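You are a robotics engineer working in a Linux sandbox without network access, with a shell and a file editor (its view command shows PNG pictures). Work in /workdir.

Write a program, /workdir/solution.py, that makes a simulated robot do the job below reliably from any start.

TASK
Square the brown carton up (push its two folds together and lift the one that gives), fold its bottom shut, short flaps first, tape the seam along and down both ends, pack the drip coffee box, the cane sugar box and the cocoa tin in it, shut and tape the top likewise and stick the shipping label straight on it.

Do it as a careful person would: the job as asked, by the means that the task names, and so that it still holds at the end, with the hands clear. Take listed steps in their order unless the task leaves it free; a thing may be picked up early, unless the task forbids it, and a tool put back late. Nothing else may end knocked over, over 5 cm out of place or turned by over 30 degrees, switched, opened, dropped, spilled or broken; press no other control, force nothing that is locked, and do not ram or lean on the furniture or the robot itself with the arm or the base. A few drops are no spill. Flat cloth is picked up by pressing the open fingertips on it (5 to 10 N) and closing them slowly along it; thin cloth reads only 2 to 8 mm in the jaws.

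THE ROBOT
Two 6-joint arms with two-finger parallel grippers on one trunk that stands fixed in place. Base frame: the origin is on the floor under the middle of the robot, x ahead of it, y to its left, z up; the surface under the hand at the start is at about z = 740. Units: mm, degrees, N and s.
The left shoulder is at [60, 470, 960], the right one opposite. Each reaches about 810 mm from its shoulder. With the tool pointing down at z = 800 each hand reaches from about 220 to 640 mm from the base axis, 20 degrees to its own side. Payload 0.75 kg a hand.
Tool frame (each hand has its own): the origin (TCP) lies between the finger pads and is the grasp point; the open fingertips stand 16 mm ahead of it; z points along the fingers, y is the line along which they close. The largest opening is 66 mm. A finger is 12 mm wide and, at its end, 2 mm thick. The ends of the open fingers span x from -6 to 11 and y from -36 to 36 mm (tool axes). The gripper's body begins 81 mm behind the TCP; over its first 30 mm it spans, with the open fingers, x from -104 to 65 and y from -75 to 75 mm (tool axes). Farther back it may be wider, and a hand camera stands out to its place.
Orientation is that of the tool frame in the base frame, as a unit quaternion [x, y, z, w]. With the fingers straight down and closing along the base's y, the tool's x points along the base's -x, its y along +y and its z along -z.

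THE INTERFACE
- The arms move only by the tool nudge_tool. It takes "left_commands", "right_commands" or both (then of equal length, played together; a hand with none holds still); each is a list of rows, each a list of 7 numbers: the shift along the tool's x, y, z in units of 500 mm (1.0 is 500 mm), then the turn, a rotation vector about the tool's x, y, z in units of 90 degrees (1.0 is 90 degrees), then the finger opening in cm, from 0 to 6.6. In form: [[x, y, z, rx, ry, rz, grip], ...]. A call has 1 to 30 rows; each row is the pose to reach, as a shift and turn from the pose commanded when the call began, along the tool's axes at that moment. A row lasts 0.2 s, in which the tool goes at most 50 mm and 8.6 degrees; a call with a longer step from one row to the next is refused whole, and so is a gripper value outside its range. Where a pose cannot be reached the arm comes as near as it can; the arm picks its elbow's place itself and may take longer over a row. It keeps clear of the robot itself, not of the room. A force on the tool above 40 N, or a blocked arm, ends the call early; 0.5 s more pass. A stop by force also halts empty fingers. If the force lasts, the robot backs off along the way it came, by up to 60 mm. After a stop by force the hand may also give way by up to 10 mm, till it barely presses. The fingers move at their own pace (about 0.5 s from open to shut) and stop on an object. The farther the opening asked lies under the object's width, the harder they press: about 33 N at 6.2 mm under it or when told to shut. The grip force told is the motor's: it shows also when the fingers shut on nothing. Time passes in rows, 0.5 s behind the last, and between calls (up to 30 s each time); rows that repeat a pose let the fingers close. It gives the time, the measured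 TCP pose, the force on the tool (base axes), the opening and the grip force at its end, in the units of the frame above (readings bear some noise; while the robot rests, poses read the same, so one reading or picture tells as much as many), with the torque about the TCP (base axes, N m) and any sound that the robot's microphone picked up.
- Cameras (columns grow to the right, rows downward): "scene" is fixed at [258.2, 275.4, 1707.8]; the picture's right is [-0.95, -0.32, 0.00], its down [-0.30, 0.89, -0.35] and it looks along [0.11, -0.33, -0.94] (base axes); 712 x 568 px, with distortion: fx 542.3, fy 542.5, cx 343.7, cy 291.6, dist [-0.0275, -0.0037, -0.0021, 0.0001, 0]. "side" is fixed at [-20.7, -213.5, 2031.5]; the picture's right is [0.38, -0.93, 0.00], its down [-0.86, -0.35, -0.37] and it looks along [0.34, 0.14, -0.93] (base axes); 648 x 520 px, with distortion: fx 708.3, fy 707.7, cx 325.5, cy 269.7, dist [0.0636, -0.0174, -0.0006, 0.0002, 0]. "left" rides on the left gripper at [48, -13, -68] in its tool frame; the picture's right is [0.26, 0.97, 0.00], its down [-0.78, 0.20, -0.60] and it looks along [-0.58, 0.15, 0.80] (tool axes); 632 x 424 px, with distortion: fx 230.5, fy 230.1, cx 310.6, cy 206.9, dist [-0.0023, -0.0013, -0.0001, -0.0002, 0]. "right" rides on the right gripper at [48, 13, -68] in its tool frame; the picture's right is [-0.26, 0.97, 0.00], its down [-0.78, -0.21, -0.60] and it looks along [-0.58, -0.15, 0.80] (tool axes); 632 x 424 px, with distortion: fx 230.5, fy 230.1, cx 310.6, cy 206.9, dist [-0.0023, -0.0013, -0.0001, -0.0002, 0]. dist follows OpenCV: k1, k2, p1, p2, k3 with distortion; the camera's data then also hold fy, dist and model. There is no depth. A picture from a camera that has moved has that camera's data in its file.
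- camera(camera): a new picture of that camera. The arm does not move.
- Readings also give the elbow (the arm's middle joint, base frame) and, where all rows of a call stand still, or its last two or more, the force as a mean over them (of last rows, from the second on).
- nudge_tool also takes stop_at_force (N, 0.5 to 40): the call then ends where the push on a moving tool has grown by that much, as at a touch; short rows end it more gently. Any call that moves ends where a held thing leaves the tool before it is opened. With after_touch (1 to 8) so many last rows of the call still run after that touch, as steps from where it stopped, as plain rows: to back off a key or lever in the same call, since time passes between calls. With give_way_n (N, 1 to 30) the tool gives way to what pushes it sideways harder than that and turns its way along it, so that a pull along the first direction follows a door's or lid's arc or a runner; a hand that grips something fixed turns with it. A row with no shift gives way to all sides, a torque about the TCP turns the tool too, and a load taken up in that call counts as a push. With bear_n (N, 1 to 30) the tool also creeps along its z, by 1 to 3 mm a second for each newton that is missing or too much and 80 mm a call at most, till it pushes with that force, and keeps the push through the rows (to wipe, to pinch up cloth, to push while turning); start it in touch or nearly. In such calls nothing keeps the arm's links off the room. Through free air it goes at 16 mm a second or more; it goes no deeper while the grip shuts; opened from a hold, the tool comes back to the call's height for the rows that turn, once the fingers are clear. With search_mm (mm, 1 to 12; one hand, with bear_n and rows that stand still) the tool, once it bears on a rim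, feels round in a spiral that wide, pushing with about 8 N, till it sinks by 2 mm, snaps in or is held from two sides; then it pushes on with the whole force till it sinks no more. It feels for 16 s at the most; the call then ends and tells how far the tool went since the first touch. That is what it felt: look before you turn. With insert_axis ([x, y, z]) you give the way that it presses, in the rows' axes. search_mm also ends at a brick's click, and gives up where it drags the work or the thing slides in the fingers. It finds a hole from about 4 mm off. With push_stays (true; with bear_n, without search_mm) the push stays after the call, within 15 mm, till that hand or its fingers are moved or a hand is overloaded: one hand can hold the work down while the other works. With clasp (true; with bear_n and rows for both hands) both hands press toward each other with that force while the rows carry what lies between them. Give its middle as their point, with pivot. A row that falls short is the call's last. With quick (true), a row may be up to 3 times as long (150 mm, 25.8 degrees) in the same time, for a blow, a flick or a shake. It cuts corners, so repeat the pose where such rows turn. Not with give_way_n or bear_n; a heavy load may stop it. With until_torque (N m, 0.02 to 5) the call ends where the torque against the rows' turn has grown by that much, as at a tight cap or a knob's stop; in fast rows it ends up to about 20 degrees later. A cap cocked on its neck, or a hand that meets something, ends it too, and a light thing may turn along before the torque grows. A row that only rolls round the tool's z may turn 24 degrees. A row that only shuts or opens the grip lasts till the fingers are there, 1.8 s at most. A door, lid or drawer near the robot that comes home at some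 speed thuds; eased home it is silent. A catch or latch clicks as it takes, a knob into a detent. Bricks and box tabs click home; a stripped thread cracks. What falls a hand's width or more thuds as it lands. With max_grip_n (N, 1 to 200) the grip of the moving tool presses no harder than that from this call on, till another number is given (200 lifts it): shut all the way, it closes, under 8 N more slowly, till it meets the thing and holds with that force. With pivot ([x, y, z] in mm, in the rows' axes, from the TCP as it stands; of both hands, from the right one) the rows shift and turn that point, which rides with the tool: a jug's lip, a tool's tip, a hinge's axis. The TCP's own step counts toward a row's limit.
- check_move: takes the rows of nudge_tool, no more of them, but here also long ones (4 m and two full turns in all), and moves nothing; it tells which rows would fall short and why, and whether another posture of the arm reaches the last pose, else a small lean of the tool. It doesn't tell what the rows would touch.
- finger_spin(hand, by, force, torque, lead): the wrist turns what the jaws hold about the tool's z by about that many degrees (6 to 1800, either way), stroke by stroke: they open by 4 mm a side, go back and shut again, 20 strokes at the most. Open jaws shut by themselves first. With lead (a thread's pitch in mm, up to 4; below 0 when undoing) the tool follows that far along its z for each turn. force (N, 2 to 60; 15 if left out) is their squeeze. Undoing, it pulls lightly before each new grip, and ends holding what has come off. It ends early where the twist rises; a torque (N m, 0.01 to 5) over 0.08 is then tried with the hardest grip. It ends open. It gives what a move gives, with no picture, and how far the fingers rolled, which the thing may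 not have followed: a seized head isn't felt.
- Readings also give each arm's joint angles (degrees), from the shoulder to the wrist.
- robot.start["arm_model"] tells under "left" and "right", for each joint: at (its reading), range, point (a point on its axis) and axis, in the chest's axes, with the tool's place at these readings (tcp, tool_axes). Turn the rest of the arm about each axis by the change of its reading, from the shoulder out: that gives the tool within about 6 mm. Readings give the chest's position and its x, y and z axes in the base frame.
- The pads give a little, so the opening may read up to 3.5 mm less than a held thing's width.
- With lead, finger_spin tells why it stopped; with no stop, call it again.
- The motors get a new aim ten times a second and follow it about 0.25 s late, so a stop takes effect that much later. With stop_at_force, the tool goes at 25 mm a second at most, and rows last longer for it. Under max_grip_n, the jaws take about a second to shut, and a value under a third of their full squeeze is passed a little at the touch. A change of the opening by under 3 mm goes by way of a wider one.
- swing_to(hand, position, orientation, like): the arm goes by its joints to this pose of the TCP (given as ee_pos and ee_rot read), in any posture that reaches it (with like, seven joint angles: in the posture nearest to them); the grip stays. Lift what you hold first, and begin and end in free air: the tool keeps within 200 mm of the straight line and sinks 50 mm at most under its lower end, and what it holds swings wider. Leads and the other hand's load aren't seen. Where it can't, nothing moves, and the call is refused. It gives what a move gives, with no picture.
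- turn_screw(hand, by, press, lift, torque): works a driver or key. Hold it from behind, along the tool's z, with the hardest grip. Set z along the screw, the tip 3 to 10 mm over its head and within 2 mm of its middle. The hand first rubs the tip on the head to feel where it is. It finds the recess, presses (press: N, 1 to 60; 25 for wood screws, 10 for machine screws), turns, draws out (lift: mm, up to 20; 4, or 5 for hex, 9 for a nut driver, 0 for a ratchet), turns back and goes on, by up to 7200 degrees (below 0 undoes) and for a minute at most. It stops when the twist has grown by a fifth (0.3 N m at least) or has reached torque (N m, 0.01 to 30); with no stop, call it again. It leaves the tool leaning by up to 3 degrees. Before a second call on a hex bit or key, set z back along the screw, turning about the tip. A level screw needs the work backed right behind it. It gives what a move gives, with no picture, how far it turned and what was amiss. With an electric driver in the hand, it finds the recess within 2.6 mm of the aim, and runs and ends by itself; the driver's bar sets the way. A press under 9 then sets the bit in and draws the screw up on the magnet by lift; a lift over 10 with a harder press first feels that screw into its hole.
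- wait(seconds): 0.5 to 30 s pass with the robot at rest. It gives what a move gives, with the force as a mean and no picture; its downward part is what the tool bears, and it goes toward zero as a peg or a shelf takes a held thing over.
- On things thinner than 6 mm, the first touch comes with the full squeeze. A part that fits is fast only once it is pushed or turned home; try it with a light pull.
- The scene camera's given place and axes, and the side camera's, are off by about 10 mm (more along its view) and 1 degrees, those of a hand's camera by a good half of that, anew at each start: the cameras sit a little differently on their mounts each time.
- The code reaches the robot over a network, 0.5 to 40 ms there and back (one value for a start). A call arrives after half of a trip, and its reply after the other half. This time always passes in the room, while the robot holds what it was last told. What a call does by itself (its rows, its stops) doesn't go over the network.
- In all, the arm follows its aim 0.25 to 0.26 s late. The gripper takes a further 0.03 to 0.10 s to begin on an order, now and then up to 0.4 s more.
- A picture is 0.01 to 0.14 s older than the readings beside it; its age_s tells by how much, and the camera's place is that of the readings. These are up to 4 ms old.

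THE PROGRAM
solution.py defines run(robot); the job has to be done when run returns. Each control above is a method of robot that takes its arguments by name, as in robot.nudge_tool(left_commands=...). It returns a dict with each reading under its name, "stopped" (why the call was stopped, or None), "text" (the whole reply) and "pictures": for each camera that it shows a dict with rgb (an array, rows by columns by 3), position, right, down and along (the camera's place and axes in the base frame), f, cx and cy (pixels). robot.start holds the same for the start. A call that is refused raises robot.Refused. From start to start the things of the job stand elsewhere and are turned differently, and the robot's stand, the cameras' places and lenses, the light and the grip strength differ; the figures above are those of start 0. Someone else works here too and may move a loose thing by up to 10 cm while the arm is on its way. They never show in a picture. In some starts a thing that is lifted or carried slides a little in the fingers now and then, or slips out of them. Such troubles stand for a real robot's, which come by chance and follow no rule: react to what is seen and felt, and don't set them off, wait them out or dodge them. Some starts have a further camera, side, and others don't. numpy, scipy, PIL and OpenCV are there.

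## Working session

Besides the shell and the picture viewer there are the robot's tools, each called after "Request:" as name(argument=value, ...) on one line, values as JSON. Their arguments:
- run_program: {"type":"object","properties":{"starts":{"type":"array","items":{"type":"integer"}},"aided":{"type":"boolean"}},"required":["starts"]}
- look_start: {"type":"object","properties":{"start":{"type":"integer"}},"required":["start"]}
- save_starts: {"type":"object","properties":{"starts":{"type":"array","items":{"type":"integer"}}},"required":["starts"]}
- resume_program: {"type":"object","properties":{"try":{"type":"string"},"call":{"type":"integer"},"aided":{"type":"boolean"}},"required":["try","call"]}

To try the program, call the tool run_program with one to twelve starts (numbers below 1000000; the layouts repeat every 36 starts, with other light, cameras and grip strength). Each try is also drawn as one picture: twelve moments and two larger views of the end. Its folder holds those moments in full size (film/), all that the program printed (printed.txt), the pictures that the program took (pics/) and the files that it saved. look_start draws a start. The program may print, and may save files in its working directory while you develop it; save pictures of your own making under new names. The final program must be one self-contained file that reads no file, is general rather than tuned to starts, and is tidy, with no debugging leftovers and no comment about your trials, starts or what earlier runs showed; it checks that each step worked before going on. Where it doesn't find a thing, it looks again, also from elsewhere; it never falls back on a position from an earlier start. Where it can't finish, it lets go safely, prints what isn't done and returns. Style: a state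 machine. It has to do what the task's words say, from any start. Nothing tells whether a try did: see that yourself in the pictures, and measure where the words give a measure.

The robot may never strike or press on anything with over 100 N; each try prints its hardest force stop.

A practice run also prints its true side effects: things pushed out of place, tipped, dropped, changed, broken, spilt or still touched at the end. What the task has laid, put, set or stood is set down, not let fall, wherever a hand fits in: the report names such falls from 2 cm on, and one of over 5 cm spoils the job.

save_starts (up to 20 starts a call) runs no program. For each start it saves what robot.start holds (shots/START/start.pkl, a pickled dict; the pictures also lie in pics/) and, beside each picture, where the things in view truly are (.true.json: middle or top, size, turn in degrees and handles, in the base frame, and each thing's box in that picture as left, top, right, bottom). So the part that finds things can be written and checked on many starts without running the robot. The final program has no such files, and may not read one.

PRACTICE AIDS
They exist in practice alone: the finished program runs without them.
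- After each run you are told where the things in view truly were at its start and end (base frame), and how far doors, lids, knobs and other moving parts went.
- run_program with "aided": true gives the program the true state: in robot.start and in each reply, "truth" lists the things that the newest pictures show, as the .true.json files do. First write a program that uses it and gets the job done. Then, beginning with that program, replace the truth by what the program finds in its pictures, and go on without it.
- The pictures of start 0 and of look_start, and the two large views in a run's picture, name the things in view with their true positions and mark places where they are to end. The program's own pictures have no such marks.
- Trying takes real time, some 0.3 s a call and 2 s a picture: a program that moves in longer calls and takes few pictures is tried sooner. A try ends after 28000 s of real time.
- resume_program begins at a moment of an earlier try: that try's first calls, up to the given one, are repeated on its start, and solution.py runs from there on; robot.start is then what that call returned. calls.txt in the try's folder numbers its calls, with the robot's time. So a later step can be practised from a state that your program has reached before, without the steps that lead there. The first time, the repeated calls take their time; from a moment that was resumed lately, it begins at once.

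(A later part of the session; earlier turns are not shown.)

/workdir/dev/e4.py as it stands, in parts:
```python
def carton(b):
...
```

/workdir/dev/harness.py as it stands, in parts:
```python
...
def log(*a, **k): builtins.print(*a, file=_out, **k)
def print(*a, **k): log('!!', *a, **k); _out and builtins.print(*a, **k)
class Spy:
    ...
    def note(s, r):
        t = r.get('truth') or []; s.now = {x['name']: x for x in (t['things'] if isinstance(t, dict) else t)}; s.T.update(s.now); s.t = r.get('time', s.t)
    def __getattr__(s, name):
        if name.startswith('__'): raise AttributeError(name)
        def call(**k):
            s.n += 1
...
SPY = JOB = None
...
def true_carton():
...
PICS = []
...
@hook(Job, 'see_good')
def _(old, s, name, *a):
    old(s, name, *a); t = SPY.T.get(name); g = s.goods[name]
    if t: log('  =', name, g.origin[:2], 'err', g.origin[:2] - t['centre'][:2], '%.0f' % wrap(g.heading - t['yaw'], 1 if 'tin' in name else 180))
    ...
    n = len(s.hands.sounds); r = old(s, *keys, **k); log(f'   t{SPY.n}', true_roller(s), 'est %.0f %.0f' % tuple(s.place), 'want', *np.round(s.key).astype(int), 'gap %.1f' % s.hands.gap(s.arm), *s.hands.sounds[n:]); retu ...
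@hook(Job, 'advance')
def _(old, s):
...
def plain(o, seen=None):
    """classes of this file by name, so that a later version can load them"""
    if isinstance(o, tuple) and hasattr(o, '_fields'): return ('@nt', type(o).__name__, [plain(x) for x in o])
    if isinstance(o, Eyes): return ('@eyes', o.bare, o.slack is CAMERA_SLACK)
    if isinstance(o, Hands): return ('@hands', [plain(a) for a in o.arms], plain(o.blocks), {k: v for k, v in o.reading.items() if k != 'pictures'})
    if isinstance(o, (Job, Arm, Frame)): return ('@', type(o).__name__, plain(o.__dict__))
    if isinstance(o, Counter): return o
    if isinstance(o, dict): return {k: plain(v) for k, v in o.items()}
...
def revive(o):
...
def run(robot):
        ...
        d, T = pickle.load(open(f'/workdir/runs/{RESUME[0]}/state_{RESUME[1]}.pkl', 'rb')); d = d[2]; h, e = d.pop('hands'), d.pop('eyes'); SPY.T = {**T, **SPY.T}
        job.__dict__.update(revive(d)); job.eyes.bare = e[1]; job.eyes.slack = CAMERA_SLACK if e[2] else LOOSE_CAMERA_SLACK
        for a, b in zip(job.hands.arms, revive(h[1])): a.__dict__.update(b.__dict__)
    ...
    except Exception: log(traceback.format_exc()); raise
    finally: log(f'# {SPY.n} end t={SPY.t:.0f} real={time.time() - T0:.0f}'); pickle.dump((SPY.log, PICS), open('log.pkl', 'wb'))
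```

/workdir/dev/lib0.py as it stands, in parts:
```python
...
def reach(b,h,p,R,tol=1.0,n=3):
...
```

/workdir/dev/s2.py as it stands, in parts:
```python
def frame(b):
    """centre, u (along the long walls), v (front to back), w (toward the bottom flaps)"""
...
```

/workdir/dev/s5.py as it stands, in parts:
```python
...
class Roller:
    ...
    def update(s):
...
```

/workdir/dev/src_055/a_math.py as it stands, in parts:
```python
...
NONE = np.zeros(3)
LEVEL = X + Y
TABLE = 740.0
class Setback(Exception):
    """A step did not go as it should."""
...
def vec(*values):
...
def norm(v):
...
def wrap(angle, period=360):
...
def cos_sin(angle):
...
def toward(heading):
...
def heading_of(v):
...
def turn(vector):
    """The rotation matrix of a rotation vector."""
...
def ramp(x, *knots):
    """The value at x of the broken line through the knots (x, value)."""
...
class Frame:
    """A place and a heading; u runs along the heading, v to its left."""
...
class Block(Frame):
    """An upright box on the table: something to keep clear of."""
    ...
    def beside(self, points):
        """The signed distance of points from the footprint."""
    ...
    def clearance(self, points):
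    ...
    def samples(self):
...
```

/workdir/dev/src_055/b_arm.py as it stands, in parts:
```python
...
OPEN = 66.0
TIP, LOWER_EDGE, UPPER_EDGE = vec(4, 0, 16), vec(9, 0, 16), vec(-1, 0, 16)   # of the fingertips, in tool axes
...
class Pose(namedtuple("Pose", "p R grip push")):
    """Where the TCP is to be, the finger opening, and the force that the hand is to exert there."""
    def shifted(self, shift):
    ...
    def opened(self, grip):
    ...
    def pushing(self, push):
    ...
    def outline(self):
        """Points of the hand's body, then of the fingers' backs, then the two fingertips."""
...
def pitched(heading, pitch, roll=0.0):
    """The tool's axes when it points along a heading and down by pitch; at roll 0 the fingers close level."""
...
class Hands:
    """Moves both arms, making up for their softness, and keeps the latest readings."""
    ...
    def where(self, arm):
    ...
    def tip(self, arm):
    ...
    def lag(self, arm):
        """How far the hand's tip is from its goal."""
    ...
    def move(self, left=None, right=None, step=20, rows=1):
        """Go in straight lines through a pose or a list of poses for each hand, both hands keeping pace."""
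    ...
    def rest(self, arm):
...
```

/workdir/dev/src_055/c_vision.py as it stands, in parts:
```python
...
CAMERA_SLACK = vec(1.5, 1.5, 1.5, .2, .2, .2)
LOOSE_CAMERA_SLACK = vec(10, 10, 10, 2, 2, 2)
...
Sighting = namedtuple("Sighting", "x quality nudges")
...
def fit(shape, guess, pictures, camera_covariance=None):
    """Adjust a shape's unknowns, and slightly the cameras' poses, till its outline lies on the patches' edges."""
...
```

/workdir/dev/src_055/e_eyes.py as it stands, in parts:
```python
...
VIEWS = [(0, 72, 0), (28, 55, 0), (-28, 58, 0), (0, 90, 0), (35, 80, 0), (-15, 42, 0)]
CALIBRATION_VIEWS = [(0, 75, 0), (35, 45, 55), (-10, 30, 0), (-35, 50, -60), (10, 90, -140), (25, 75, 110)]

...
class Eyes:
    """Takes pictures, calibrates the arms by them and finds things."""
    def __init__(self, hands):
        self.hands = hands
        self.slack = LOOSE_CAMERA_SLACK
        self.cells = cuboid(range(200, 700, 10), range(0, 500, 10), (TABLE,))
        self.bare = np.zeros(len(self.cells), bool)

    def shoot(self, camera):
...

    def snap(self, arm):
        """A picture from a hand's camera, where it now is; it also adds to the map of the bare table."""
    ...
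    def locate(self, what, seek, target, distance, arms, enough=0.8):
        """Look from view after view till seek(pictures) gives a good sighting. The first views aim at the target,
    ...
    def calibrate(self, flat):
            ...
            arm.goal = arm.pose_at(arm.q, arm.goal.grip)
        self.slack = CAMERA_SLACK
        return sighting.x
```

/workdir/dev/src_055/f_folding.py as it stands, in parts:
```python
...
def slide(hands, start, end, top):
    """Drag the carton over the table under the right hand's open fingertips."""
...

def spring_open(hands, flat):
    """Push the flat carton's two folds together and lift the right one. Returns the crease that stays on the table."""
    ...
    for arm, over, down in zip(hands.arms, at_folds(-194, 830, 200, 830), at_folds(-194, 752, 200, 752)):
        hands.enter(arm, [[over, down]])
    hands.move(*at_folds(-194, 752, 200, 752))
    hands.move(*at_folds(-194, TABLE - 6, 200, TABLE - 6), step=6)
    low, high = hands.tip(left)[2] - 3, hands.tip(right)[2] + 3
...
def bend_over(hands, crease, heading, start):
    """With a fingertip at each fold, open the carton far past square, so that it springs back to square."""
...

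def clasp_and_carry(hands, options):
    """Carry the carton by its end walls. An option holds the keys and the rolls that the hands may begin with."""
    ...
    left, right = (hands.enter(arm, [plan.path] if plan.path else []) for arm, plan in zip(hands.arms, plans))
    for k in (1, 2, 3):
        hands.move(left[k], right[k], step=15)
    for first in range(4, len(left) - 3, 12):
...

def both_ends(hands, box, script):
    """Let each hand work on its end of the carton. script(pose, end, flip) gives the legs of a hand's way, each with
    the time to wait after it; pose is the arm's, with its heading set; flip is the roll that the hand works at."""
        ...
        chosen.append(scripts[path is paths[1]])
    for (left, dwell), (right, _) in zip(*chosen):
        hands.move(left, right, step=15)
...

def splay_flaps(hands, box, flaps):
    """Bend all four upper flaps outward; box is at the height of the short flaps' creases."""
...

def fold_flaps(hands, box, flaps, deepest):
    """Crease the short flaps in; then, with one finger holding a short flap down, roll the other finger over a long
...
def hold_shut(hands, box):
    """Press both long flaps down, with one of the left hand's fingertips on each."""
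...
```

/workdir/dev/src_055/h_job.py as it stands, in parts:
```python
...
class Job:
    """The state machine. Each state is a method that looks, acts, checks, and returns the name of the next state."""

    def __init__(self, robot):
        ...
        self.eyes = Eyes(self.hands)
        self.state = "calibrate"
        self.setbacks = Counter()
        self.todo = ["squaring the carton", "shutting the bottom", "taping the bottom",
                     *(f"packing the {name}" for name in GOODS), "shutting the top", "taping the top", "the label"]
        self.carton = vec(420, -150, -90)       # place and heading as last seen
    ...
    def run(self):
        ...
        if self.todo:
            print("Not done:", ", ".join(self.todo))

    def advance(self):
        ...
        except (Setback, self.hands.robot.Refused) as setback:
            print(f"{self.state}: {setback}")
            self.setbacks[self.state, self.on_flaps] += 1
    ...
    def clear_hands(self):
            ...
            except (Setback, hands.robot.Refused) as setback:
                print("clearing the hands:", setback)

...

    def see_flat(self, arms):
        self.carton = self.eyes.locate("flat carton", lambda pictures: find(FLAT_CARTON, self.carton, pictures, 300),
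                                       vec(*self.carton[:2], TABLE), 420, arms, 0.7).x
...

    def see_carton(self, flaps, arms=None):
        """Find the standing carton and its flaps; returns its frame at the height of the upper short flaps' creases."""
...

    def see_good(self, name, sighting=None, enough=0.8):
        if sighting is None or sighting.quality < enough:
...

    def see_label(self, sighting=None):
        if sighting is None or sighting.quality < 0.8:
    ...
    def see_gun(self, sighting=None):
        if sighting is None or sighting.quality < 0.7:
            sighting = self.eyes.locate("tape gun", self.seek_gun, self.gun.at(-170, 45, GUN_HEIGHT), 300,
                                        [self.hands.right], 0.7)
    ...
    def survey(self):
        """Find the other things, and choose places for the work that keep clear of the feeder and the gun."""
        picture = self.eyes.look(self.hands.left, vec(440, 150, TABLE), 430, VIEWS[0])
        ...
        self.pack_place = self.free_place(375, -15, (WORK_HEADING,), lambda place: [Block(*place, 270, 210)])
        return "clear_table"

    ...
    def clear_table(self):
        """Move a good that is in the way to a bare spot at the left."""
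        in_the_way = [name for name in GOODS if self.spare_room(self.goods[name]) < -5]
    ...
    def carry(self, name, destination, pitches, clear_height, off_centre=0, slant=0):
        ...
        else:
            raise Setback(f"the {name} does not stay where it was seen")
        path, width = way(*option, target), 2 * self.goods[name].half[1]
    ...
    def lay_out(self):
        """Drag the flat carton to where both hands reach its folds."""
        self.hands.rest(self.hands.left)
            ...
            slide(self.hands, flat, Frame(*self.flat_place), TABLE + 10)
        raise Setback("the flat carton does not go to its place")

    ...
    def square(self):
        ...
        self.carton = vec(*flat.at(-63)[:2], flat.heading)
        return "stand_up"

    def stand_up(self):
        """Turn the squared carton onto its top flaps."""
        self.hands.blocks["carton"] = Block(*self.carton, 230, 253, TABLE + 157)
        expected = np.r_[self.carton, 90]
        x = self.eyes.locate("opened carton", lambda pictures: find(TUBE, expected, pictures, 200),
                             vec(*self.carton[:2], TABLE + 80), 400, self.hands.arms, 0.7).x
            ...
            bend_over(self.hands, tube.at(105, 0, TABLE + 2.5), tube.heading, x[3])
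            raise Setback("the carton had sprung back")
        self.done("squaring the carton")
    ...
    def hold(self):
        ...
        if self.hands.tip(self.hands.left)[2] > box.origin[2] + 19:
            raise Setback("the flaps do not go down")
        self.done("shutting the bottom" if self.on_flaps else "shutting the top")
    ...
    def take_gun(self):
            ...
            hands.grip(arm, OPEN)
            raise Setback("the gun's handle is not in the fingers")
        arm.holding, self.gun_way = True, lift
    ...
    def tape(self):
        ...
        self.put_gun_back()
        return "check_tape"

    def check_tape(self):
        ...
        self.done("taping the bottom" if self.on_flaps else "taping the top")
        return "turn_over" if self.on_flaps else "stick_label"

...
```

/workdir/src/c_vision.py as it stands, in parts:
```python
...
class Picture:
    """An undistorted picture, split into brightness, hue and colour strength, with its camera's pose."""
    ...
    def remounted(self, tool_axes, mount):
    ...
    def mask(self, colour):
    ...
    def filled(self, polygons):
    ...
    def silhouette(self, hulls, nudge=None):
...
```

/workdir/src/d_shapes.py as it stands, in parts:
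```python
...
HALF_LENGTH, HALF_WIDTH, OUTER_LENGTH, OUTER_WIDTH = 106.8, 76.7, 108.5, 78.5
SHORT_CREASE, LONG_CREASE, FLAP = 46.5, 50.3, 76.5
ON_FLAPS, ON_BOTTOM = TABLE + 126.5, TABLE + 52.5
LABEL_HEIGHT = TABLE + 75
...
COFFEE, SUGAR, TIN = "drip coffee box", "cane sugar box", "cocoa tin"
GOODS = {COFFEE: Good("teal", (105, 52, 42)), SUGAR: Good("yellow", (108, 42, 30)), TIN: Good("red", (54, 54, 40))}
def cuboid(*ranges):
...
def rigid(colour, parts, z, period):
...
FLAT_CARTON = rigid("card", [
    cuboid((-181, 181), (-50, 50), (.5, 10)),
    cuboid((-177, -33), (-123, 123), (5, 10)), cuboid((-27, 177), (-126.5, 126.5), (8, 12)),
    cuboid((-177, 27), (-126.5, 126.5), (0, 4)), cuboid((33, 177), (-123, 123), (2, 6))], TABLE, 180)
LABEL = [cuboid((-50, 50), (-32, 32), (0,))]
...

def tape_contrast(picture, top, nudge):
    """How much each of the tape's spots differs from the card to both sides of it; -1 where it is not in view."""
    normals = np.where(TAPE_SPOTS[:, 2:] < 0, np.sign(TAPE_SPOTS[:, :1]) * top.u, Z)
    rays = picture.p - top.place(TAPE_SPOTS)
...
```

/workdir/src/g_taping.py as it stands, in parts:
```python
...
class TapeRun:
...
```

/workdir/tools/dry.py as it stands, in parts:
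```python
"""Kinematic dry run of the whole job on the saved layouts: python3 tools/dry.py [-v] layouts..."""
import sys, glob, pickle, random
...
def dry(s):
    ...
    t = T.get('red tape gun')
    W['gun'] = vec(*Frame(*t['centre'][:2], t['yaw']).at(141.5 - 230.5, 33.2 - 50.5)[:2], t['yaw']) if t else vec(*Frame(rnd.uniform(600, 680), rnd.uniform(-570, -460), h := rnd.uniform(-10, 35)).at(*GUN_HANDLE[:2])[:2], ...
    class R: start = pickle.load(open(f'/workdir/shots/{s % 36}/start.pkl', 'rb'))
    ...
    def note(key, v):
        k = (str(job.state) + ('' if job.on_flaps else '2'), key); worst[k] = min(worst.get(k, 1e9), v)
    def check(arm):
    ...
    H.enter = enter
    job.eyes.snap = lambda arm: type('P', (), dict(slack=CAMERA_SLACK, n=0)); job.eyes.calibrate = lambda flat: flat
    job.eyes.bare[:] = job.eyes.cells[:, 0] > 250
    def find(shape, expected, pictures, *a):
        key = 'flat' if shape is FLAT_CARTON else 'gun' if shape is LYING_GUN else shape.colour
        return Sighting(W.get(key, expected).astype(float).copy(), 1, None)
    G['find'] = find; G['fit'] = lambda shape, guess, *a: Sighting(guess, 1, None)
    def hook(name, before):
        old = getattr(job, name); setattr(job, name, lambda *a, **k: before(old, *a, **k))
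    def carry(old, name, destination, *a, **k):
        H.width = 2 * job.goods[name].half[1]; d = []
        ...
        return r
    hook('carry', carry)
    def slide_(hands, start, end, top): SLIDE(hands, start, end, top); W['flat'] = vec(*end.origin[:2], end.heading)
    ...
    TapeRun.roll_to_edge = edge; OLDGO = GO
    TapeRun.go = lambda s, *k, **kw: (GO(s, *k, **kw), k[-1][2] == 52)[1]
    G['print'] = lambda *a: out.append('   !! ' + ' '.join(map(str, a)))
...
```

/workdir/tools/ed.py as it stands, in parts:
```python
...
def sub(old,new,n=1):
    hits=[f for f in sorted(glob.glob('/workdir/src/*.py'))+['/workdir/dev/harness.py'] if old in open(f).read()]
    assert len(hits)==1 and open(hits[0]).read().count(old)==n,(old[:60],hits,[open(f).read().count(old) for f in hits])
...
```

```bash
cd /workdir; cat > src/h_goods.py <<'E'
# ------------------------------------------------------------------------------------- goods and label

# How a good is taken and put: the hand's pitch, its heading from the arm's own plane, how far it may be askew to a
# box, how far from the middle it grips, how far along from the place it comes down, and how high it carries.
Way = namedtuple("Way", "pitch swing skew off_centre slant height")
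GRIP_DEPTH = 14


def carry_path(arm, good, target, way):
    """The hand's poses to take a good from above and to set it down on the target frame."""
    def at(point, heading, grip, flatter=0):
        return arm.pose(point, way.pitch - flatter, heading, 0, grip)

    def high(point, heading, grip):
        return at(point * LEVEL + way.height * Z + hold, heading, grip, ramp(way.pitch, (55, 0), (70, 14)))

    width, hold = 2 * good.half[1], (good.top - TABLE - GRIP_DEPTH) * Z
    easy = heading_of(good.origin - arm.shoulder) + way.swing
    along = easy if good.half[0] == good.half[1] else easy + wrap(good.heading - easy, 180)
    taken, put = along + np.clip(easy - along, -way.skew, way.skew), target.heading
    here = good.at(z=TABLE) + hold + way.off_centre * toward(along)
    there, over = target.at(way.off_centre) + hold, target.at(way.off_centre + way.slant) + hold
    wide, loose = min(OPEN, width + 20 + way.skew), width + 10
    return [at(here + 120 * Z, taken, OPEN, 12), at(here + 40 * Z, taken, OPEN), at(here, taken, wide),
            at(here + 20 * Z, taken, 0), high(here, taken, 0), high(over, put, 0), at(over + 85 * Z, put, 0),
            at(over + 14 * Z, put, 0), at(there + 10 * Z, put, 0), at(there, put, 0),
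            at(there + 18 * Z, put, loose), at(over + 85 * Z, put, loose), high(over, put, OPEN)]


def pick_up(hands, path, width):
    arm = hands.left
    hands.move(left=path[1].shifted(-16 * Z).opened(path[2].grip), rows=3)
    hands.move(left=path[2], step=8)
    if hands.lag(arm)[2] > 6:
        raise Setback("a finger has landed on the good")
    hands.grip(arm, 0, 5)
    if not width - 6 < hands.gap(arm) < width + 5:
        hands.grip(arm, OPEN)
        raise Setback("the good is not in the fingers")
    arm.holding = True
    hands.move(left=path[3:6], step=25)


def set_down(hands, path, width):
    arm = hands.left
    hands.move(left=path[5:7], step=25)
    hands.move(left=path[7:10], step=10)
    arm.holding = False
    if hands.gap(arm) < width - 8:
        raise Setback("the good has slipped out")
    hands.grip(arm, width + 10)
    hands.move(left=path[10:], step=20)


LABEL_SIDE = 39   # from the seam to the label's middle


def lay_label(hands, label, top):
    """Peel the label off by its free end, lay it on the carton's top beside the seam and press it down all over."""
    left, right = hands.arms
    left.tip, right.tip = TIP, LOWER_EDGE

    def way(skew, roll):
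        def pinch(point, heading, pitch, grip):
            R = turn(heading * Z) @ turn(pitch * Y) @ pitched(skew, 0, roll)
            return Pose(point - R @ TIP, R, grip, NONE)

        def at(u, z, grip):
            return pinch(label.at(u - 50, 0, LABEL_HEIGHT + z), label.heading, 20, grip)

        def over(u, z, grip=0):
            return pinch(top.at(u, LABEL_SIDE, z), top.heading, 25, grip)

        peeling = [at(-30, 90, 30), at(-25, 25, 30), at(-20, 0, 30), at(15, 0, 30),
                   at(14, 12, 0), at(8, 30, 0), at(-10, 60, 0), at(-40, 120, 0)]
        return [*peeling, over(-44, 90), over(-40, 35)], [over(-38, 12), over(-75, 12, 14), over(-120, 80, 30)]

    def fingers(u, z, press=0, grip=0):
        return right.pose(top.at(u, LABEL_SIDE, z), 62, top.heading + 90, 0, grip, -press * Z, LOWER_EDGE)

    ways = [way(skew, roll) for skew in (0, -20, -40) for roll in (90, -90)]
    hands.rest(right)
    path = hands.enter(left, [path for path, _ in ways], ("feeder",))
    laying = next(laying for other, laying in ways if other is path)
    hands.move(left=path[1:3], step=15)
    hands.move(left=path[3], step=8)
    hands.grip(left, 0, 5)
    hands.move(left=path[4:7], step=6)
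    hands.move(left=path[7:9], step=15)
    waiting = fingers(90, 90).shifted(-80 * top.v)
    hands.enter(right, [[waiting, fingers(20, 1), fingers(-45, 1)]])
    hands.move(left=path[9], right=waiting, step=8)
    hands.move(left=laying[0], step=5)
    hands.move(right=fingers(20, 30), step=30)
    hands.move(right=fingers(20, 0, 6), step=5)
    hands.grip(left, 14)
    hands.move(left=laying[1], step=5)
    hands.move(left=laying[2])
    hands.move(right=fingers(20, 12))
    for u in (6, -8, -22, -34, -45, 32, 43):
        for v in (-18, 18):
            hands.move(right=[fingers(u, z, press).shifted(v * top.v) for z, press in ((12, 0), (2, 0), (0, 7), (0, 7))],
                       step=12)
            hands.move(right=fingers(u, 12).shifted(v * top.v))
    hands.move(right=waiting)


E
git mv 2>/dev/null; rm src/h_job.py; cat > src/i_job.py <<'E'
# ----------------------------------------------------------------------------------------------- the job

WORK_HEADING = -56
STRAIGHT, SPLAYED, FOLDED, SHUT = (0, 0, 0, 0), (-31, -31, -24, -24), (78, 78, 52, 52), (90, 90, 90, 90)
TRIES, SETBACKS = 4, 4

# Where each good goes along the carton, the hand's pitch for it, its grip off the middle and its slant coming down:
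# the two boxes lie on each other in one half, the tin stands in the other half.
PACKING = {COFFEE: (-42, 85, 28, 14), SUGAR: (-42, 85, 28, 14), TIN: (55, 70, 0, -8)}

# The state to go on with after a setback; the others are simply tried again.
AFTER_SETBACK = {"square": "find_carton", "stand_up": "find_carton", "turn_over": "find_carton", "shut": "check_flaps",
                 "hold": "check_flaps", "tape": "check_tape", "pack": "check_packing", "check_label": "stick_label"}


class Scene:
    """Where the things were last seen, and how to find them again."""

    def __init__(self, hands, eyes):
        self.hands, self.eyes = hands, eyes
        self.carton = vec(420, -150, -90)       # place and heading
        self.on_flaps, self.flaps = True, STRAIGHT
        self.outline = None                     # the carton's shape and its unknowns
        self.goods = {name: Block(430, 130, 0, *good.size[:2], TABLE + good.size[2]) for name, good in GOODS.items()}
        self.label, self.gun = Frame(520, 190, 0), Frame(620, -540, 10)

    @property
    def middle(self):
        return ON_FLAPS if self.on_flaps else ON_BOTTOM

    @property
    def creases(self):
        """The standing carton's frame at the height of the upper short flaps' creases."""
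        return Frame(*self.carton, self.middle + SHORT_CREASE)

    def see_shape(self, what, shape, unknowns, height, arms):
        expected = np.r_[self.carton, unknowns]
        x = self.eyes.locate(what, lambda pictures: find(shape, expected, pictures, 280),
                             vec(*self.carton[:2], height), 410, arms, 0.7).x
        self.carton, self.outline = x[:3].copy(), (shape, x)
        return x[3:]

    def see_flat(self):
        self.see_shape("flat carton", FLAT_CARTON, [], TABLE, [self.hands.right])
        self.hands.blocks["carton"] = Block(*self.carton, 362, 253, TABLE + 12)
        return Frame(*self.carton)

    def see_tube(self):
        """Find the opened carton; returns the angle between its walls."""
        self.hands.blocks["carton"] = Block(*self.carton, 230, 253, TABLE + 157)
        return self.see_shape("opened carton", TUBE, [90], TABLE + 80, self.hands.arms)[0]

    def see_carton(self, arms=None):
        """Find the standing carton and how its flaps lean."""
        self.block_carton()
        x = self.see_shape("carton", standing_carton(self.on_flaps), [0, *self.flaps, *[0] * 4 * self.on_flaps],
                           self.middle + 15, arms or self.hands.arms)
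        self.carton[2] += x[0] / 2
        self.flaps = x[1:5]
        self.block_carton()
        return self.creases

    def block_carton(self):
        outward = FLAP * max(0, -cos_sin(min(self.flaps))[1])
        top = self.middle + LONG_CREASE + FLAP * max(cos_sin(angle)[0] for angle in self.flaps)
        self.hands.blocks["carton"] = Block(*self.carton, 2 * (OUTER_LENGTH + outward), 2 * (OUTER_WIDTH + outward), top)

    def still_there(self):
        """Just before the hands touch the carton: see that nobody has moved it."""
        shape, x = self.outline
        sighting = find(shape, x, [self.eyes.overview()], 150)
        if sighting.quality > 0.6 and norm(sighting.x[:2] - x[:2]) > 22:
            self.carton = sighting.x[:3]
            raise Setback("the carton has been moved")

    def see_tape(self):
        """Look along the seam from both ends; returns each of the tape's spots' contrast to the card."""
        shape, x = self.outline
        contrast = np.full(len(TAPE_SPOTS), -1.0)
        for views in SEAM_VIEWS:
            for arm, view in zip(self.hands.arms, views):
                picture = self.eyes.look(arm, self.creases.at(z=-20), 370, view)
                if picture and (sighting := fit(shape, x, [picture])).quality > 0.6:
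                    top = Frame(*sighting.x[:3], self.middle + 52)
                    contrast = np.maximum(contrast, tape_contrast(picture, top, sighting.nudges[0]))
            if contrast.min() > TAPE_CONTRAST:
                break
        return contrast

    def seek_good(self, name, pictures, within=350):
        """Seek a good as it lay last and, failing that, on its other side; its size is added to the unknowns."""
        good, sightings = self.goods[name], []
        length, width, height = *2 * good.half, good.top - TABLE
        for size, doubt in (((length, width, height), 0), ((length, height, width), 0.08)):
            sighting = find(good_shape(name, size), vec(*good.origin[:2], good.heading), pictures, within)
            sightings.append(sighting._replace(x=np.r_[sighting.x, size], quality=sighting.quality - doubt))
            if sighting.quality > 0.85:
                break
        return max(sightings, key=lambda sighting: sighting.quality)

    def see_good(self, name, sighting=None, enough=0.8):
        if sighting is None or sighting.quality < enough:
            sighting = self.eyes.locate(name, lambda pictures: self.seek_good(name, pictures),
                                        self.goods[name].at(z=TABLE + 20), 280, [self.hands.left])
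        self.goods[name] = self.hands.blocks[name] = Block(*sighting.x[:5], TABLE + sighting.x[5])

    def in_carton(self, name):
        """Look into the open carton: whether enough of a good's colour shows there."""
        box = self.creases
        for view in (VIEWS[3], VIEWS[0], VIEWS[4]):
            if picture := self.eyes.look(self.hands.left, box.origin, 270, view):
                opening = picture.filled(picture.silhouette([box.place(cuboid((-100, 100), (-70, 70), (0,)))]))
                if (picture.mask(GOODS[name].colour) & opening).sum() > 0.012 * opening.sum():
                    return True
        return False

    def seek_label(self, pictures, expected, height, within, check=None):
        return max((find(rigid(colour, LABEL, height, 180), vec(*expected.origin[:2], expected.heading), pictures,
                         within, check) for colour in ("white", "light")), key=lambda sighting: sighting.quality)

    def see_label(self, picture=None):
        def seek(pictures):
            return self.seek_label(pictures, self.label, LABEL_HEIGHT, 260, on_feeder)

        if picture is None or (sighting := seek([picture])).quality < 0.8:
            sighting = self.eyes.locate("label", seek, self.label.at(z=LABEL_HEIGHT), 280, [self.hands.left])
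        self.label = Frame(*sighting.x[:2], wrap(sighting.x[2], 180))
        self.hands.blocks["feeder"] = Block(*self.label.at(21)[:2], self.label.heading, 142, 120, LABEL_HEIGHT)

    def see_gun(self, picture=None):
        def seek(pictures):
            return find(LYING_GUN, vec(*self.gun.at(*GUN_HANDLE[:2])[:2], self.gun.heading), pictures, 600)

        if picture is None or (sighting := seek([picture])).quality < 0.7:
            sighting = self.eyes.locate("tape gun", seek, self.gun.at(-170, 45, GUN_HEIGHT), 300,
                                        [self.hands.right], 0.7)
        self.gun = Frame(*Frame(*sighting.x).at(*-GUN_HANDLE[:2])[:2], sighting.x[2])
        self.hands.blocks["gun"] = Block(*self.gun.at(-141, 50)[:2], self.gun.heading, 307, 110, TABLE + 58)


class Job:
    """The state machine. Each state is a method that looks, acts, checks, and returns the name of the next state."""

    def __init__(self, robot):
        self.hands = Hands(robot)
        self.eyes = Eyes(self.hands)
        self.scene = Scene(self.hands, self.eyes)
        self.state = "calibrate"
        self.setbacks = Counter()
        self.todo = ["squaring the carton", "shutting the bottom", "taping the bottom",
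                     *(f"packing the {name}" for name in GOODS), "shutting the top", "taping the top", "the label"]
        self.flat_place = self.bottom_place = self.pack_place = self.gun_way = self.bare = None

    def run(self):
        while self.state:
            self.advance()
        self.clear_hands()
        if self.todo:
            print("Not done:", ", ".join(self.todo))

    def advance(self):
        try:
            self.state = getattr(self, self.state)()
        except (Setback, self.hands.robot.Refused) as setback:
            print(f"{self.state}: {setback}")
            self.state = AFTER_SETBACK.get(self.state, self.state) if self.may_repeat(self.state) else None
            self.clear_hands()

    def may_repeat(self, what):
        self.setbacks[what, len(self.todo)] += 1
        return self.setbacks[what, len(self.todo)] < SETBACKS

    def done(self, step):
        if step in self.todo:
            self.todo.remove(step)

    @property
    def side(self):
        return "bottom" if self.scene.on_flaps else "top"

    def clear_hands(self):
        """Back out, put down what is held and go to rest, as far as that can be done."""
        hands = self.hands
        for step in (self.back_out, self.put_gun_back, self.put_good_down,
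                     lambda: hands.rest(hands.left), lambda: hands.rest(hands.right)):
            try:
                step()
            except (Setback, hands.robot.Refused) as setback:
                print("clearing the hands:", setback)

    def back_out(self):
        hands = self.hands
        for arm in hands.arms:
            arm.holding = arm.holding and hands.gap(arm) > 8
        low = [arm for arm in hands.arms if hands.clearance(arm, arm.q) < 20 or arm.holding]
        if low:
            ways = {arm: arm.goal.pushing(NONE) for arm in low}
            back = {arm: pose.shifted(-25 * pose.R[:, 2]) for arm, pose in ways.items()}
            hands.move(**{arm.name: [ways[arm], back[arm], back[arm].shifted(90 * Z)] for arm in low}, step=12)

    # ---- getting ready

    def calibrate(self):
        for arm in self.hands.arms:
            self.hands.rest(arm)
        self.scene.see_flat()
        self.hands.rest(self.hands.right)
        self.scene.carton = self.eyes.calibrate(self.scene.carton)
        return "survey"

    def survey(self):
        """Find the other things, and choose places for the work that keep clear of the feeder and the gun."""
        scene = self.scene
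        picture = self.eyes.look(self.hands.left, vec(440, 150, TABLE), 430, VIEWS[0])
        for name in GOODS:
            scene.see_good(name, scene.seek_good(name, [picture]))
        scene.see_label(picture)
        self.eyes.look(self.hands.left, vec(400, 300, TABLE), 400, VIEWS[3])
        scene.see_gun()
        self.flat_place = self.free_place(385, -115, 100, (-85, -75, -95), [(0, 430, 310), (-10, 640, 190)])
        self.bottom_place = self.free_place(378, -55, 60, (WORK_HEADING,), [(0, 290, 230)])
        self.pack_place = self.free_place(375, -15, 35, (WORK_HEADING,), [(0, 270, 210)])
        return "clear_table"

    def free_place(self, x, y, leeway, headings, footprints):
        """A place near x, y where the footprints (shift along, length, width) are free."""
        def merit(place):
            blocks = [Block(*Frame(*place).at(u)[:2], place[2], length, width) for u, length, width in footprints]
            gap = min(block.gap(self.hands.blocks[name]) for block in blocks for name in ("feeder", "gun"))
            return 5 * min(gap, 0) - math.hypot(1.5 * (place[0] - x), place[1] - y) - abs(place[2] - headings[0])

        places = itertools.product(range(x - 30, x + 31, 10), range(y + 40, y - leeway - 1, -10), headings)
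        return vec(*max(places, key=merit))

    def spare_room(self, good):
        """How far a good lies from where the carton and the left hand will be, and within that arm's easy reach."""
        flat = Frame(*self.flat_place)
        zones = [Block(*self.flat_place, 420, 300), Block(*flat.at(-230)[:2], flat.heading, 150, 190)]
        for place in (self.bottom_place, self.pack_place):
            zones.append(Block(*Frame(*place).at(-90)[:2], place[2], 400, 190))
        flaps = min(Block(*self.pack_place, *size).beside(good.origin) for size in ((300, 150), (210, 220)))
        return min(flaps - 125, 585 - norm((good.origin - self.hands.left.shoulder) * LEVEL), *map(good.gap, zones))

    def clear_table(self):
        """Move a good that is in the way to a bare spot at the left."""
        goods, shoulder = self.scene.goods, self.hands.left.shoulder
        in_the_way = [name for name in GOODS if self.spare_room(goods[name]) < -5]
        if not in_the_way:
            return "lay_out"
        self.park(min(in_the_way, key=lambda name: norm(goods[name].origin - shoulder)))
        return "clear_table"

    def bare_spot(self, name):
        good, shoulder = self.scene.goods[name], self.hands.left.shoulder
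        others = [block for other, block in self.hands.blocks.items() if other != name]

        def merit(spot):
            room = min(12, spot.samples()[:, 0].min() - 270, *(spot.gap(other) - 28 for other in others))
            if room < -40:
                return room
            bare = self.eyes.bare[spot.beside(self.eyes.cells) < 12].mean()
            askew = abs(spot.heading - heading_of(spot.origin - shoulder))
            return min(room, self.spare_room(spot)) + 30 * bare + (spot.origin[1] - .3 * spot.origin[0] - askew) / 100

        places = itertools.product(range(300, 580, 20), range(210, 420, 20), (-90, -45, 0))
        return max((Block(*place, *2 * good.half, good.top) for place in places), key=merit)

    def park(self, name):
        scene, spot = self.scene, self.bare_spot(name)
        swings = (0, 35, -35, 70, -70) if name == TIN else (0, 180)
        ways = [Way(pitch, swing, skew, 0, 0, TABLE + 105)
                for skew in (0, 18) for pitch in (85, 70, 55, 42, 35) for swing in swings]
        self.carry(name, ways, lambda: Frame(*spot.origin[:2], spot.heading, TABLE))
        scene.goods[name] = self.hands.blocks[name] = spot
        scene.see_good(name, scene.seek_good(name, [self.eyes.snap(self.hands.left)], 60), 0.6)

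    def carry(self, name, ways, target, look_at_target=None):
        """Reach for a good, look at it from close by, take it and set it down on the frame that target() gives."""
        hands, scene, arm = self.hands, self.scene, self.hands.left
        arm.tip = TIP
        for _ in range(TRIES):
            before = scene.goods[name]
            paths = [carry_path(arm, before, target(), way) for way in ways]
            path = hands.enter(arm, paths, ("carton", name))
            way = next(way for way, other in zip(ways, paths) if other is path)
            hands.move(left=path[1], step=25)
            sighting = scene.seek_good(name, [self.eyes.snap(arm)], 130)
            if sighting.quality > 0.5 and norm(sighting.x[:2] - before.origin[:2]) < 15:
                scene.see_good(name, sighting, 0.5)
                break
            hands.move(left=path[0], step=25)
            scene.see_good(name, sighting)
        else:
            raise Setback(f"the {name} does not stay where it was seen")
        good = scene.goods[name]
        way = way._replace(swing=wrap(heading_of(path[1].R[:, 1]) - 90 - heading_of(good.origin - arm.shoulder))
                           if not way.skew else way.swing)
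        self.in_hand = name
        pick_up(hands, carry_path(arm, good, target(), way), 2 * good.half[1])
        del hands.blocks[name]
        if look_at_target:
            look_at_target()
        set_down(hands, carry_path(arm, good, target(), way), 2 * good.half[1])

    def put_good_down(self):
        """Set a good that is still in the left hand down on a bare spot."""
        hands, arm = self.hands, self.hands.left
        if arm.holding:
            spot = self.bare_spot(self.in_hand)
            pitch = -math.degrees(math.asin(arm.goal.R[2, 2]))
            path = carry_path(arm, spot, Frame(*spot.origin[:2], spot.heading, TABLE), Way(pitch, 0, 0, 0, 0, TABLE + 202))
            hands.move(left=arm.goal.shifted(max(0, path[5].p[2] - arm.goal.p[2]) * Z))
            set_down(hands, path, 2 * spot.half[1])
            self.scene.goods[self.in_hand] = hands.blocks[self.in_hand] = spot

    def lay_out(self):
        """Drag the flat carton to where both hands reach its folds."""
        self.hands.rest(self.hands.left)
        for _ in range(TRIES):
            flat = self.scene.see_flat()
            miss = self.scene.carton - self.flat_place
            if norm(miss[:2]) < 18 and abs(miss[2]) < 7:
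                return "square"
            slide(self.hands, flat, Frame(*self.flat_place), TABLE + 10)
        raise Setback("the flat carton does not go to its place")

    # ---- squaring and standing up

    def square(self):
        flat = Frame(*self.scene.carton)
        crease = spring_open(self.hands, flat, self.scene.still_there)
        self.scene.carton = vec(*flat.at(-63)[:2], flat.heading)
        bend_over(self.hands, crease, flat.heading, 14)
        return "stand_up"

    def stand_up(self):
        """Turn the squared carton onto its top flaps."""
        angle = self.scene.see_tube()
        tube = Frame(*self.scene.carton)
        if angle < 80:
            bend_over(self.hands, tube.at(105, 0, TABLE + 2.5), tube.heading, angle)
            raise Setback("the carton had sprung back")
        self.done("squaring the carton")
        start, end = tube.at(75 * cos_sin(angle)[0])[:2], self.bottom_place
        keys = [(*start, TABLE + 88, tube.heading, 0, 21), (*start, TABLE + 183, tube.heading, 0, 7),
                (*(start + end[:2]) / 2, TABLE + 175, (tube.heading + end[2]) / 2, -45, 0),
                (*end[:2], ON_FLAPS + 50, end[2], -90, 3.5), (*end[:2], ON_FLAPS - 1, end[2], -90, 7)]
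        clasp_and_carry(self.hands, [(keys, (45,)), (keys, (-45,))], self.scene.still_there)
        self.scene.carton, self.scene.flaps = end.copy(), STRAIGHT
        return "shut"

    def find_carton(self):
        """See how the carton lies after a setback, and go on from there."""
        scene, taped = self.scene, "shutting the bottom" not in self.todo
        guesses = [("turn_over", standing_carton(True), [0, *SHUT, *STRAIGHT])] if taped else [
            ("lay_out", FLAT_CARTON, []), ("stand_up", TUBE, [90]), ("stand_up", TUBE, [50]),
            ("shut", standing_carton(True), [0] * 9)]

        def seek(pictures):
            found = [find(shape, np.r_[scene.carton, rest], pictures, 280) for _, shape, rest in guesses]
            k = max(range(len(found)), key=lambda k: found[k].quality)
            return found[k]._replace(x=np.r_[k, found[k].x][[1, 2, 3, 0, *range(4, len(found[k].x) + 1)]])

        self.hands.blocks["carton"] = Block(*scene.carton, 330, 330, TABLE + (180 if taped else 255))
        x = self.eyes.locate("carton", seek, vec(*scene.carton[:2], TABLE + 80), 430, self.hands.arms, 0.75).x
        state, shape, _ = guesses[int(x[3])]
        scene.carton, scene.outline = x[:3], (shape, np.delete(x, 3))
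        if taped and scene.see_tape()[3:-3].max() < 2 * TAPE_CONTRAST:
            scene.on_flaps, scene.flaps = False, STRAIGHT
            return "splay"
        return state

    def at_work_place(self):
        """Look at the standing carton, and carry it back to its place if it has strayed."""
        scene, place = self.scene, self.bottom_place if self.scene.on_flaps else self.pack_place
        for _ in range(2):
            box = scene.see_carton()
            if norm(scene.carton[:2] - place[:2]) < 40 and abs(scene.carton[2] - place[2]) < 15:
                break
            keys = [(*pose[:2], scene.middle + z, pose[2], 0, 25)
                    for pose, z in ((scene.carton, 0), (scene.carton, 15), (place, 15), (place, -1))]
            clasp_and_carry(self.hands, [(keys, (0, 180))], scene.still_there)
            scene.carton = place.copy()
        else:
            box = scene.see_carton()
        return box

    # ---- shutting and taping

    def shut(self):
        box = self.at_work_place()
        fold_flaps(self.hands, box, self.scene.flaps, 114 if self.scene.on_flaps else 104, self.scene.still_there)
        self.scene.flaps = FOLDED
        return "check_flaps"

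    def check_flaps(self):
        """The long flaps have to lie over the short ones; if not, they are opened and folded again."""
        self.at_work_place()
        long_flaps = self.scene.flaps[2:]
        if min(long_flaps) > 25:
            self.bare = np.ones(len(TAPE_SPOTS), bool)
            return "hold"
        if not self.may_repeat("folding"):
            return None
        return "splay" if max(long_flaps) > 8 else "shut"

    def hold(self):
        hands, scene = self.hands, self.scene
        hold_shut(hands, scene.creases)
        scene.flaps = SHUT
        scene.see_carton([hands.right])
        if hands.tip(hands.left)[2] > scene.creases.origin[2] + 19:
            raise Setback("the flaps do not go down")
        self.done(f"shutting the {self.side}")
        return "tape"

    def take_gun(self):
        """Returns the grip on it."""
        hands, scene, arm = self.hands, self.scene, self.hands.right

        def approach():
            lifts = [gun_lift(scene.gun, twist, x) for twist in (0, 7, 14, 21, 28) for x in (520, 545)]
            return hands.enter(arm, [[lift[0].shifted(130 * Z).opened(OPEN), lift[0].shifted(30 * Z).opened(46), *lift]
                                     for lift in lifts], ("gun",))

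        arm.tip = TIP
        for _ in range(TRIES):
            approach()
            before = scene.gun.origin
            scene.see_gun(self.eyes.snap(arm))
            if norm(scene.gun.origin - before) < 20:
                break
        _, above, *lift = approach()
        hands.move(right=above)
        hands.move(right=lift[0].shifted(-11 * Z).opened(above.grip), step=6)
        if hands.tip(arm)[2] > TABLE + 15:
            raise Setback("a finger has landed on the gun")
        lift = [pose.shifted((hands.tip(arm)[2] - TABLE) * Z) for pose in lift]
        hands.move(right=lift[0].opened(above.grip), rows=3)
        hands.grip(arm, 0, 5)
        if not 16 < hands.gap(arm) < 30:
            hands.grip(arm, OPEN)
            raise Setback("the gun's handle is not in the fingers")
        arm.holding, self.gun_way = True, lift
        hands.move(right=lift[1], step=15)
        grip = shifted_grip(GUN_GRIP, measure_grip(self.eyes, GUN_GRIP, vec(8, 4, 1, 2)))
        hands.move(right=lift[2:-2])
        bear_gun(arm, GUN_GRIP)
        hands.move(right=lift[-2:], step=15)
        return grip

    def put_gun_back(self):
        hands, arm = self.hands, self.hands.right
        if arm.holding:
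            way = self.gun_way[::-1]
            if arm.goal.p[1] > -300:
                hands.move(right=Pose(vec(arm.goal.p[0] + 100, -300, 1080), pitched(30, 0), 0, NONE), step=30)
            hands.move(right=way[0], step=30)
            hands.move(right=way[1], step=15)
            arm.load, arm.tip = None, TIP
            hands.move(right=way[2:], step=15)
            arm.holding = False
            hands.grip(arm, 46)
            hands.move(right=arm.goal.shifted(130 * Z), step=30)
        arm.load = None

    def tape(self):
        hands = self.hands
        strip = TapeRun(self.eyes, self.scene.creases, self.take_gun(), self.bare)
        strip.up_the_end()
        strip.along_the_seam()
        strip.down_the_end()
        hands.move(left=hands.left.goal.pushing(NONE).shifted(70 * Z))
        hands.rest(hands.left)
        self.put_gun_back()
        return "check_tape"

    def check_tape(self):
        """Tape again while there are gaps."""
        self.at_work_place()
        if min(self.scene.flaps[2:]) < 75:
            return "check_flaps" if self.may_repeat("taping") else None
        contrast = self.scene.see_tape()
        self.bare = (contrast >= 0) & (contrast < TAPE_CONTRAST)
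        if not self.bare.any():
            self.done(f"taping the {self.side}")
        elif self.may_repeat("taping"):
            return "hold"
        elif self.bare.sum() > 3:
            return None
        return "turn_over" if self.scene.on_flaps else "stick_label"

    # ---- packing

    def turn_over(self):
        scene = self.scene
        (*start, heading), end = scene.carton, self.pack_place
        near_feeder = Block(*end[:2], -65, 230, 320).gap(self.hands.blocks["feeder"]) < 0
        high, rolls = ON_FLAPS + (110 if near_feeder else 55), (0, 20, -20, 45, -45, 135, -135, 160, -160, 180)
        clasp_and_carry(self.hands, [
            ([(*start, ON_FLAPS, heading, 0, pitch), (*(start + end[:2]) / 2, high, -65, 0, 10),
              (*end[:2], high, -65, way, 10), (*end[:2], ON_BOTTOM + 1, end[2], way, 25)], rolls)
            for way in (180, -180) for pitch in (15, 28)], scene.still_there)
        scene.carton, scene.on_flaps, scene.flaps = end.copy(), False, STRAIGHT
        return "splay"

    @property
    def unpacked(self):
        return [name for name in GOODS if f"packing the {name}" in self.todo]

    def splay(self):
        box = self.at_work_place()
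        splay_flaps(self.hands, box, self.scene.flaps, self.scene.still_there)
        self.scene.flaps = SPLAYED
        return "pack" if self.unpacked and not self.scene.on_flaps else "shut"

    def pack(self):
        scene, name = self.scene, self.unpacked[0]
        u, pitch, off_centre, slant = PACKING[name]
        floor = 7 + (scene.goods[COFFEE].top if name == SUGAR else TABLE)
        if self.spare_room(scene.goods[name]) < -25:
            self.park(name)
        swings = (0, 35, -35, 70, -70) if name == TIN else (0, 180)
        self.carry(name, [Way(pitch, swing, 0, off_centre, slant, TABLE + 202) for swing in swings],
                   lambda: Frame(*scene.creases.at(u)[:2], scene.carton[2], floor),
                   lambda: scene.see_carton([self.hands.right]))
        return "check_packing"

    def check_packing(self):
        name = self.unpacked[0]
        self.hands.rest(self.hands.right)
        if self.scene.in_carton(name):
            self.hands.blocks.pop(name, None)
            self.done(f"packing the {name}")
        else:
            self.scene.see_good(name)
            if not self.may_repeat("packing"):
                return None
        return "pack" if self.unpacked else "shut"

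    # ---- the label

    def stick_label(self):
        top = Frame(*self.scene.carton, ON_BOTTOM + 52.5)
        self.scene.see_label()
        lay_label(self.hands, self.scene.label, top)
        return "check_label"

    def check_label(self):
        scene = self.scene
        box = scene.see_carton()
        meant = Frame(*box.at(0, LABEL_SIDE)[:2], box.heading)
        x = self.eyes.locate("label on the carton", lambda pictures: scene.seek_label(pictures, meant, ON_BOTTOM + 53, 70),
                             meant.at(z=ON_BOTTOM + 53), 260, [self.hands.left], 0.7).x
        if abs(x[2] - box.heading) < 8:
            self.done("the label")
        return None


def run(robot):
    Job(robot).run()
E
python3 - <<'E'
exec(open('/workdir/tools/ed.py').read())
sub('def spring_open(hands, flat):','def spring_open(hands, flat, arrived):')
sub('''        hands.enter(arm, [[over, down]])
''','''        hands.enter(arm, [[over, down]])
    arrived()
''')
sub('def clasp_and_carry(hands, options):','def clasp_and_carry(hands, options, arrived):')
sub('''    for k in (1, 2, 3):
''','''    arrived()
    for k in (1, 2, 3):
''')
sub('def both_ends(hands, box, script):','def both_ends(hands, box, script, arrived):')
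sub('''    for (left, dwell), (right, _) in zip(*chosen):''','''    arrived()
    for (left, dwell), (right, _) in zip(*chosen):''')
sub('def splay_flaps(hands, box, flaps):','def splay_flaps(hands, box, flaps, arrived):')
sub('def fold_flaps(hands, box, flaps, deepest):','def fold_flaps(hands, box, flaps, deepest, arrived):')
sub('''    both_ends(hands, box, script)
''','''    both_ends(hands, box, script, arrived)
''',2)
sub('''CALIBRATION_VIEWS =''','''SEAM_VIEWS = [((0, 58, 0), (55, 58, 0)), ((-22, 45, 0), (72, 48, 0)), ((22, 68, 0), (40, 42, 0))]   # left, right
CALIBRATION_VIEWS =''')
sub('''

def tape_contrast(''','''TAPE_CONTRAST = 0.075


def tape_contrast(''')
sub('''        self.slack = LOOSE_CAMERA_SLACK
''','''        self.slack, self.scene_mount = LOOSE_CAMERA_SLACK, np.zeros(6)
''')
sub('''    def snap(self, arm):''','''    def overview(self):
        return Picture(*self.shoot("scene"), self.slack).remounted(np.eye(3), self.scene_mount)

    def snap(self, arm):''')
sub('''        self.slack = CAMERA_SLACK
        return''','''        self.scene_mount = fit(FLAT_CARTON._replace(spread=vec(.1, .1, .1)), sighting.x, [self.overview()]).nudges[0]
        self.slack = CAMERA_SLACK
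        return''')
sub('''self.gun_way = self.bare = None''','''self.gun_way = self.in_hand = self.bare = None''')
# harness
s=open('dev/harness.py').read()
for n in ('see_flat','see_carton','see_good','see_label','see_gun'): s=s.replace(f"@hook(Job, '{n}')",f"@hook(Scene, '{n}')")
s=s.replace("def _(old, s, name, *a):\n    old(s, name, *a)","def _(old, s, name, *a):\n    old(s, name, *a)")
s=s.replace("isinstance(o, (Job, Arm, Frame)): return ('@', type(o).__name__, plain(o.__dict__))","isinstance(o, (Job, Arm, Frame)): return ('@', type(o).__name__, plain(o.__dict__))\n    if isinstance(o, Scene): return {k: plain(v) for k, v in o.__dict__.items() if k not in ('hands', 'eyes', 'outline')} | dict(outline=o.outline and o.outline[1])")
s=s.replace("('@eyes', o.bare, o.slack is CAMERA_SLACK)","('@eyes', o.bare, o.slack is CAMERA_SLACK, o.scene_mount)")
s=s.replace("job.__dict__.update(revive(d)); job.eyes.bare = e[1];","job.scene.__dict__.update(revive(d.pop('scene'))); job.__dict__.update(revive(d)); job.eyes.bare = e[1]; job.eyes.scene_mount = e[3]; x = job.scene.outline; job.scene.outline = None if x is None else ({3: FLAT_CARTON, 4: TUBE, 8: standing_carton(False), 12: standing_carton(True)}[len(x)], x);")
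s=s.replace("""@hook(Job, 'advance')""","""@hook(Scene, 'see_tape')
def _(old, s):
    r = old(s); log('  = tape', *(f'{100 * x:.0f}' for x in r)); return r
@hook(Scene, 'in_carton')
def _(old, s, name):
    r = old(s, name); t = SPY.T.get(name); b = s.creases; c = true_carton(); log('  = in carton', name, r, *([np.round([(t['centre'] - c[:3]) @ b.u, (t['centre'] - c[:3]) @ b.v, t['centre'][2]]), 'yaw %.0f' % wrap(t['yaw'] - c[3], 180)] if t else [])); return r
@hook(globals(), 'measure_grip')
def _(old, eyes, grip, spread):
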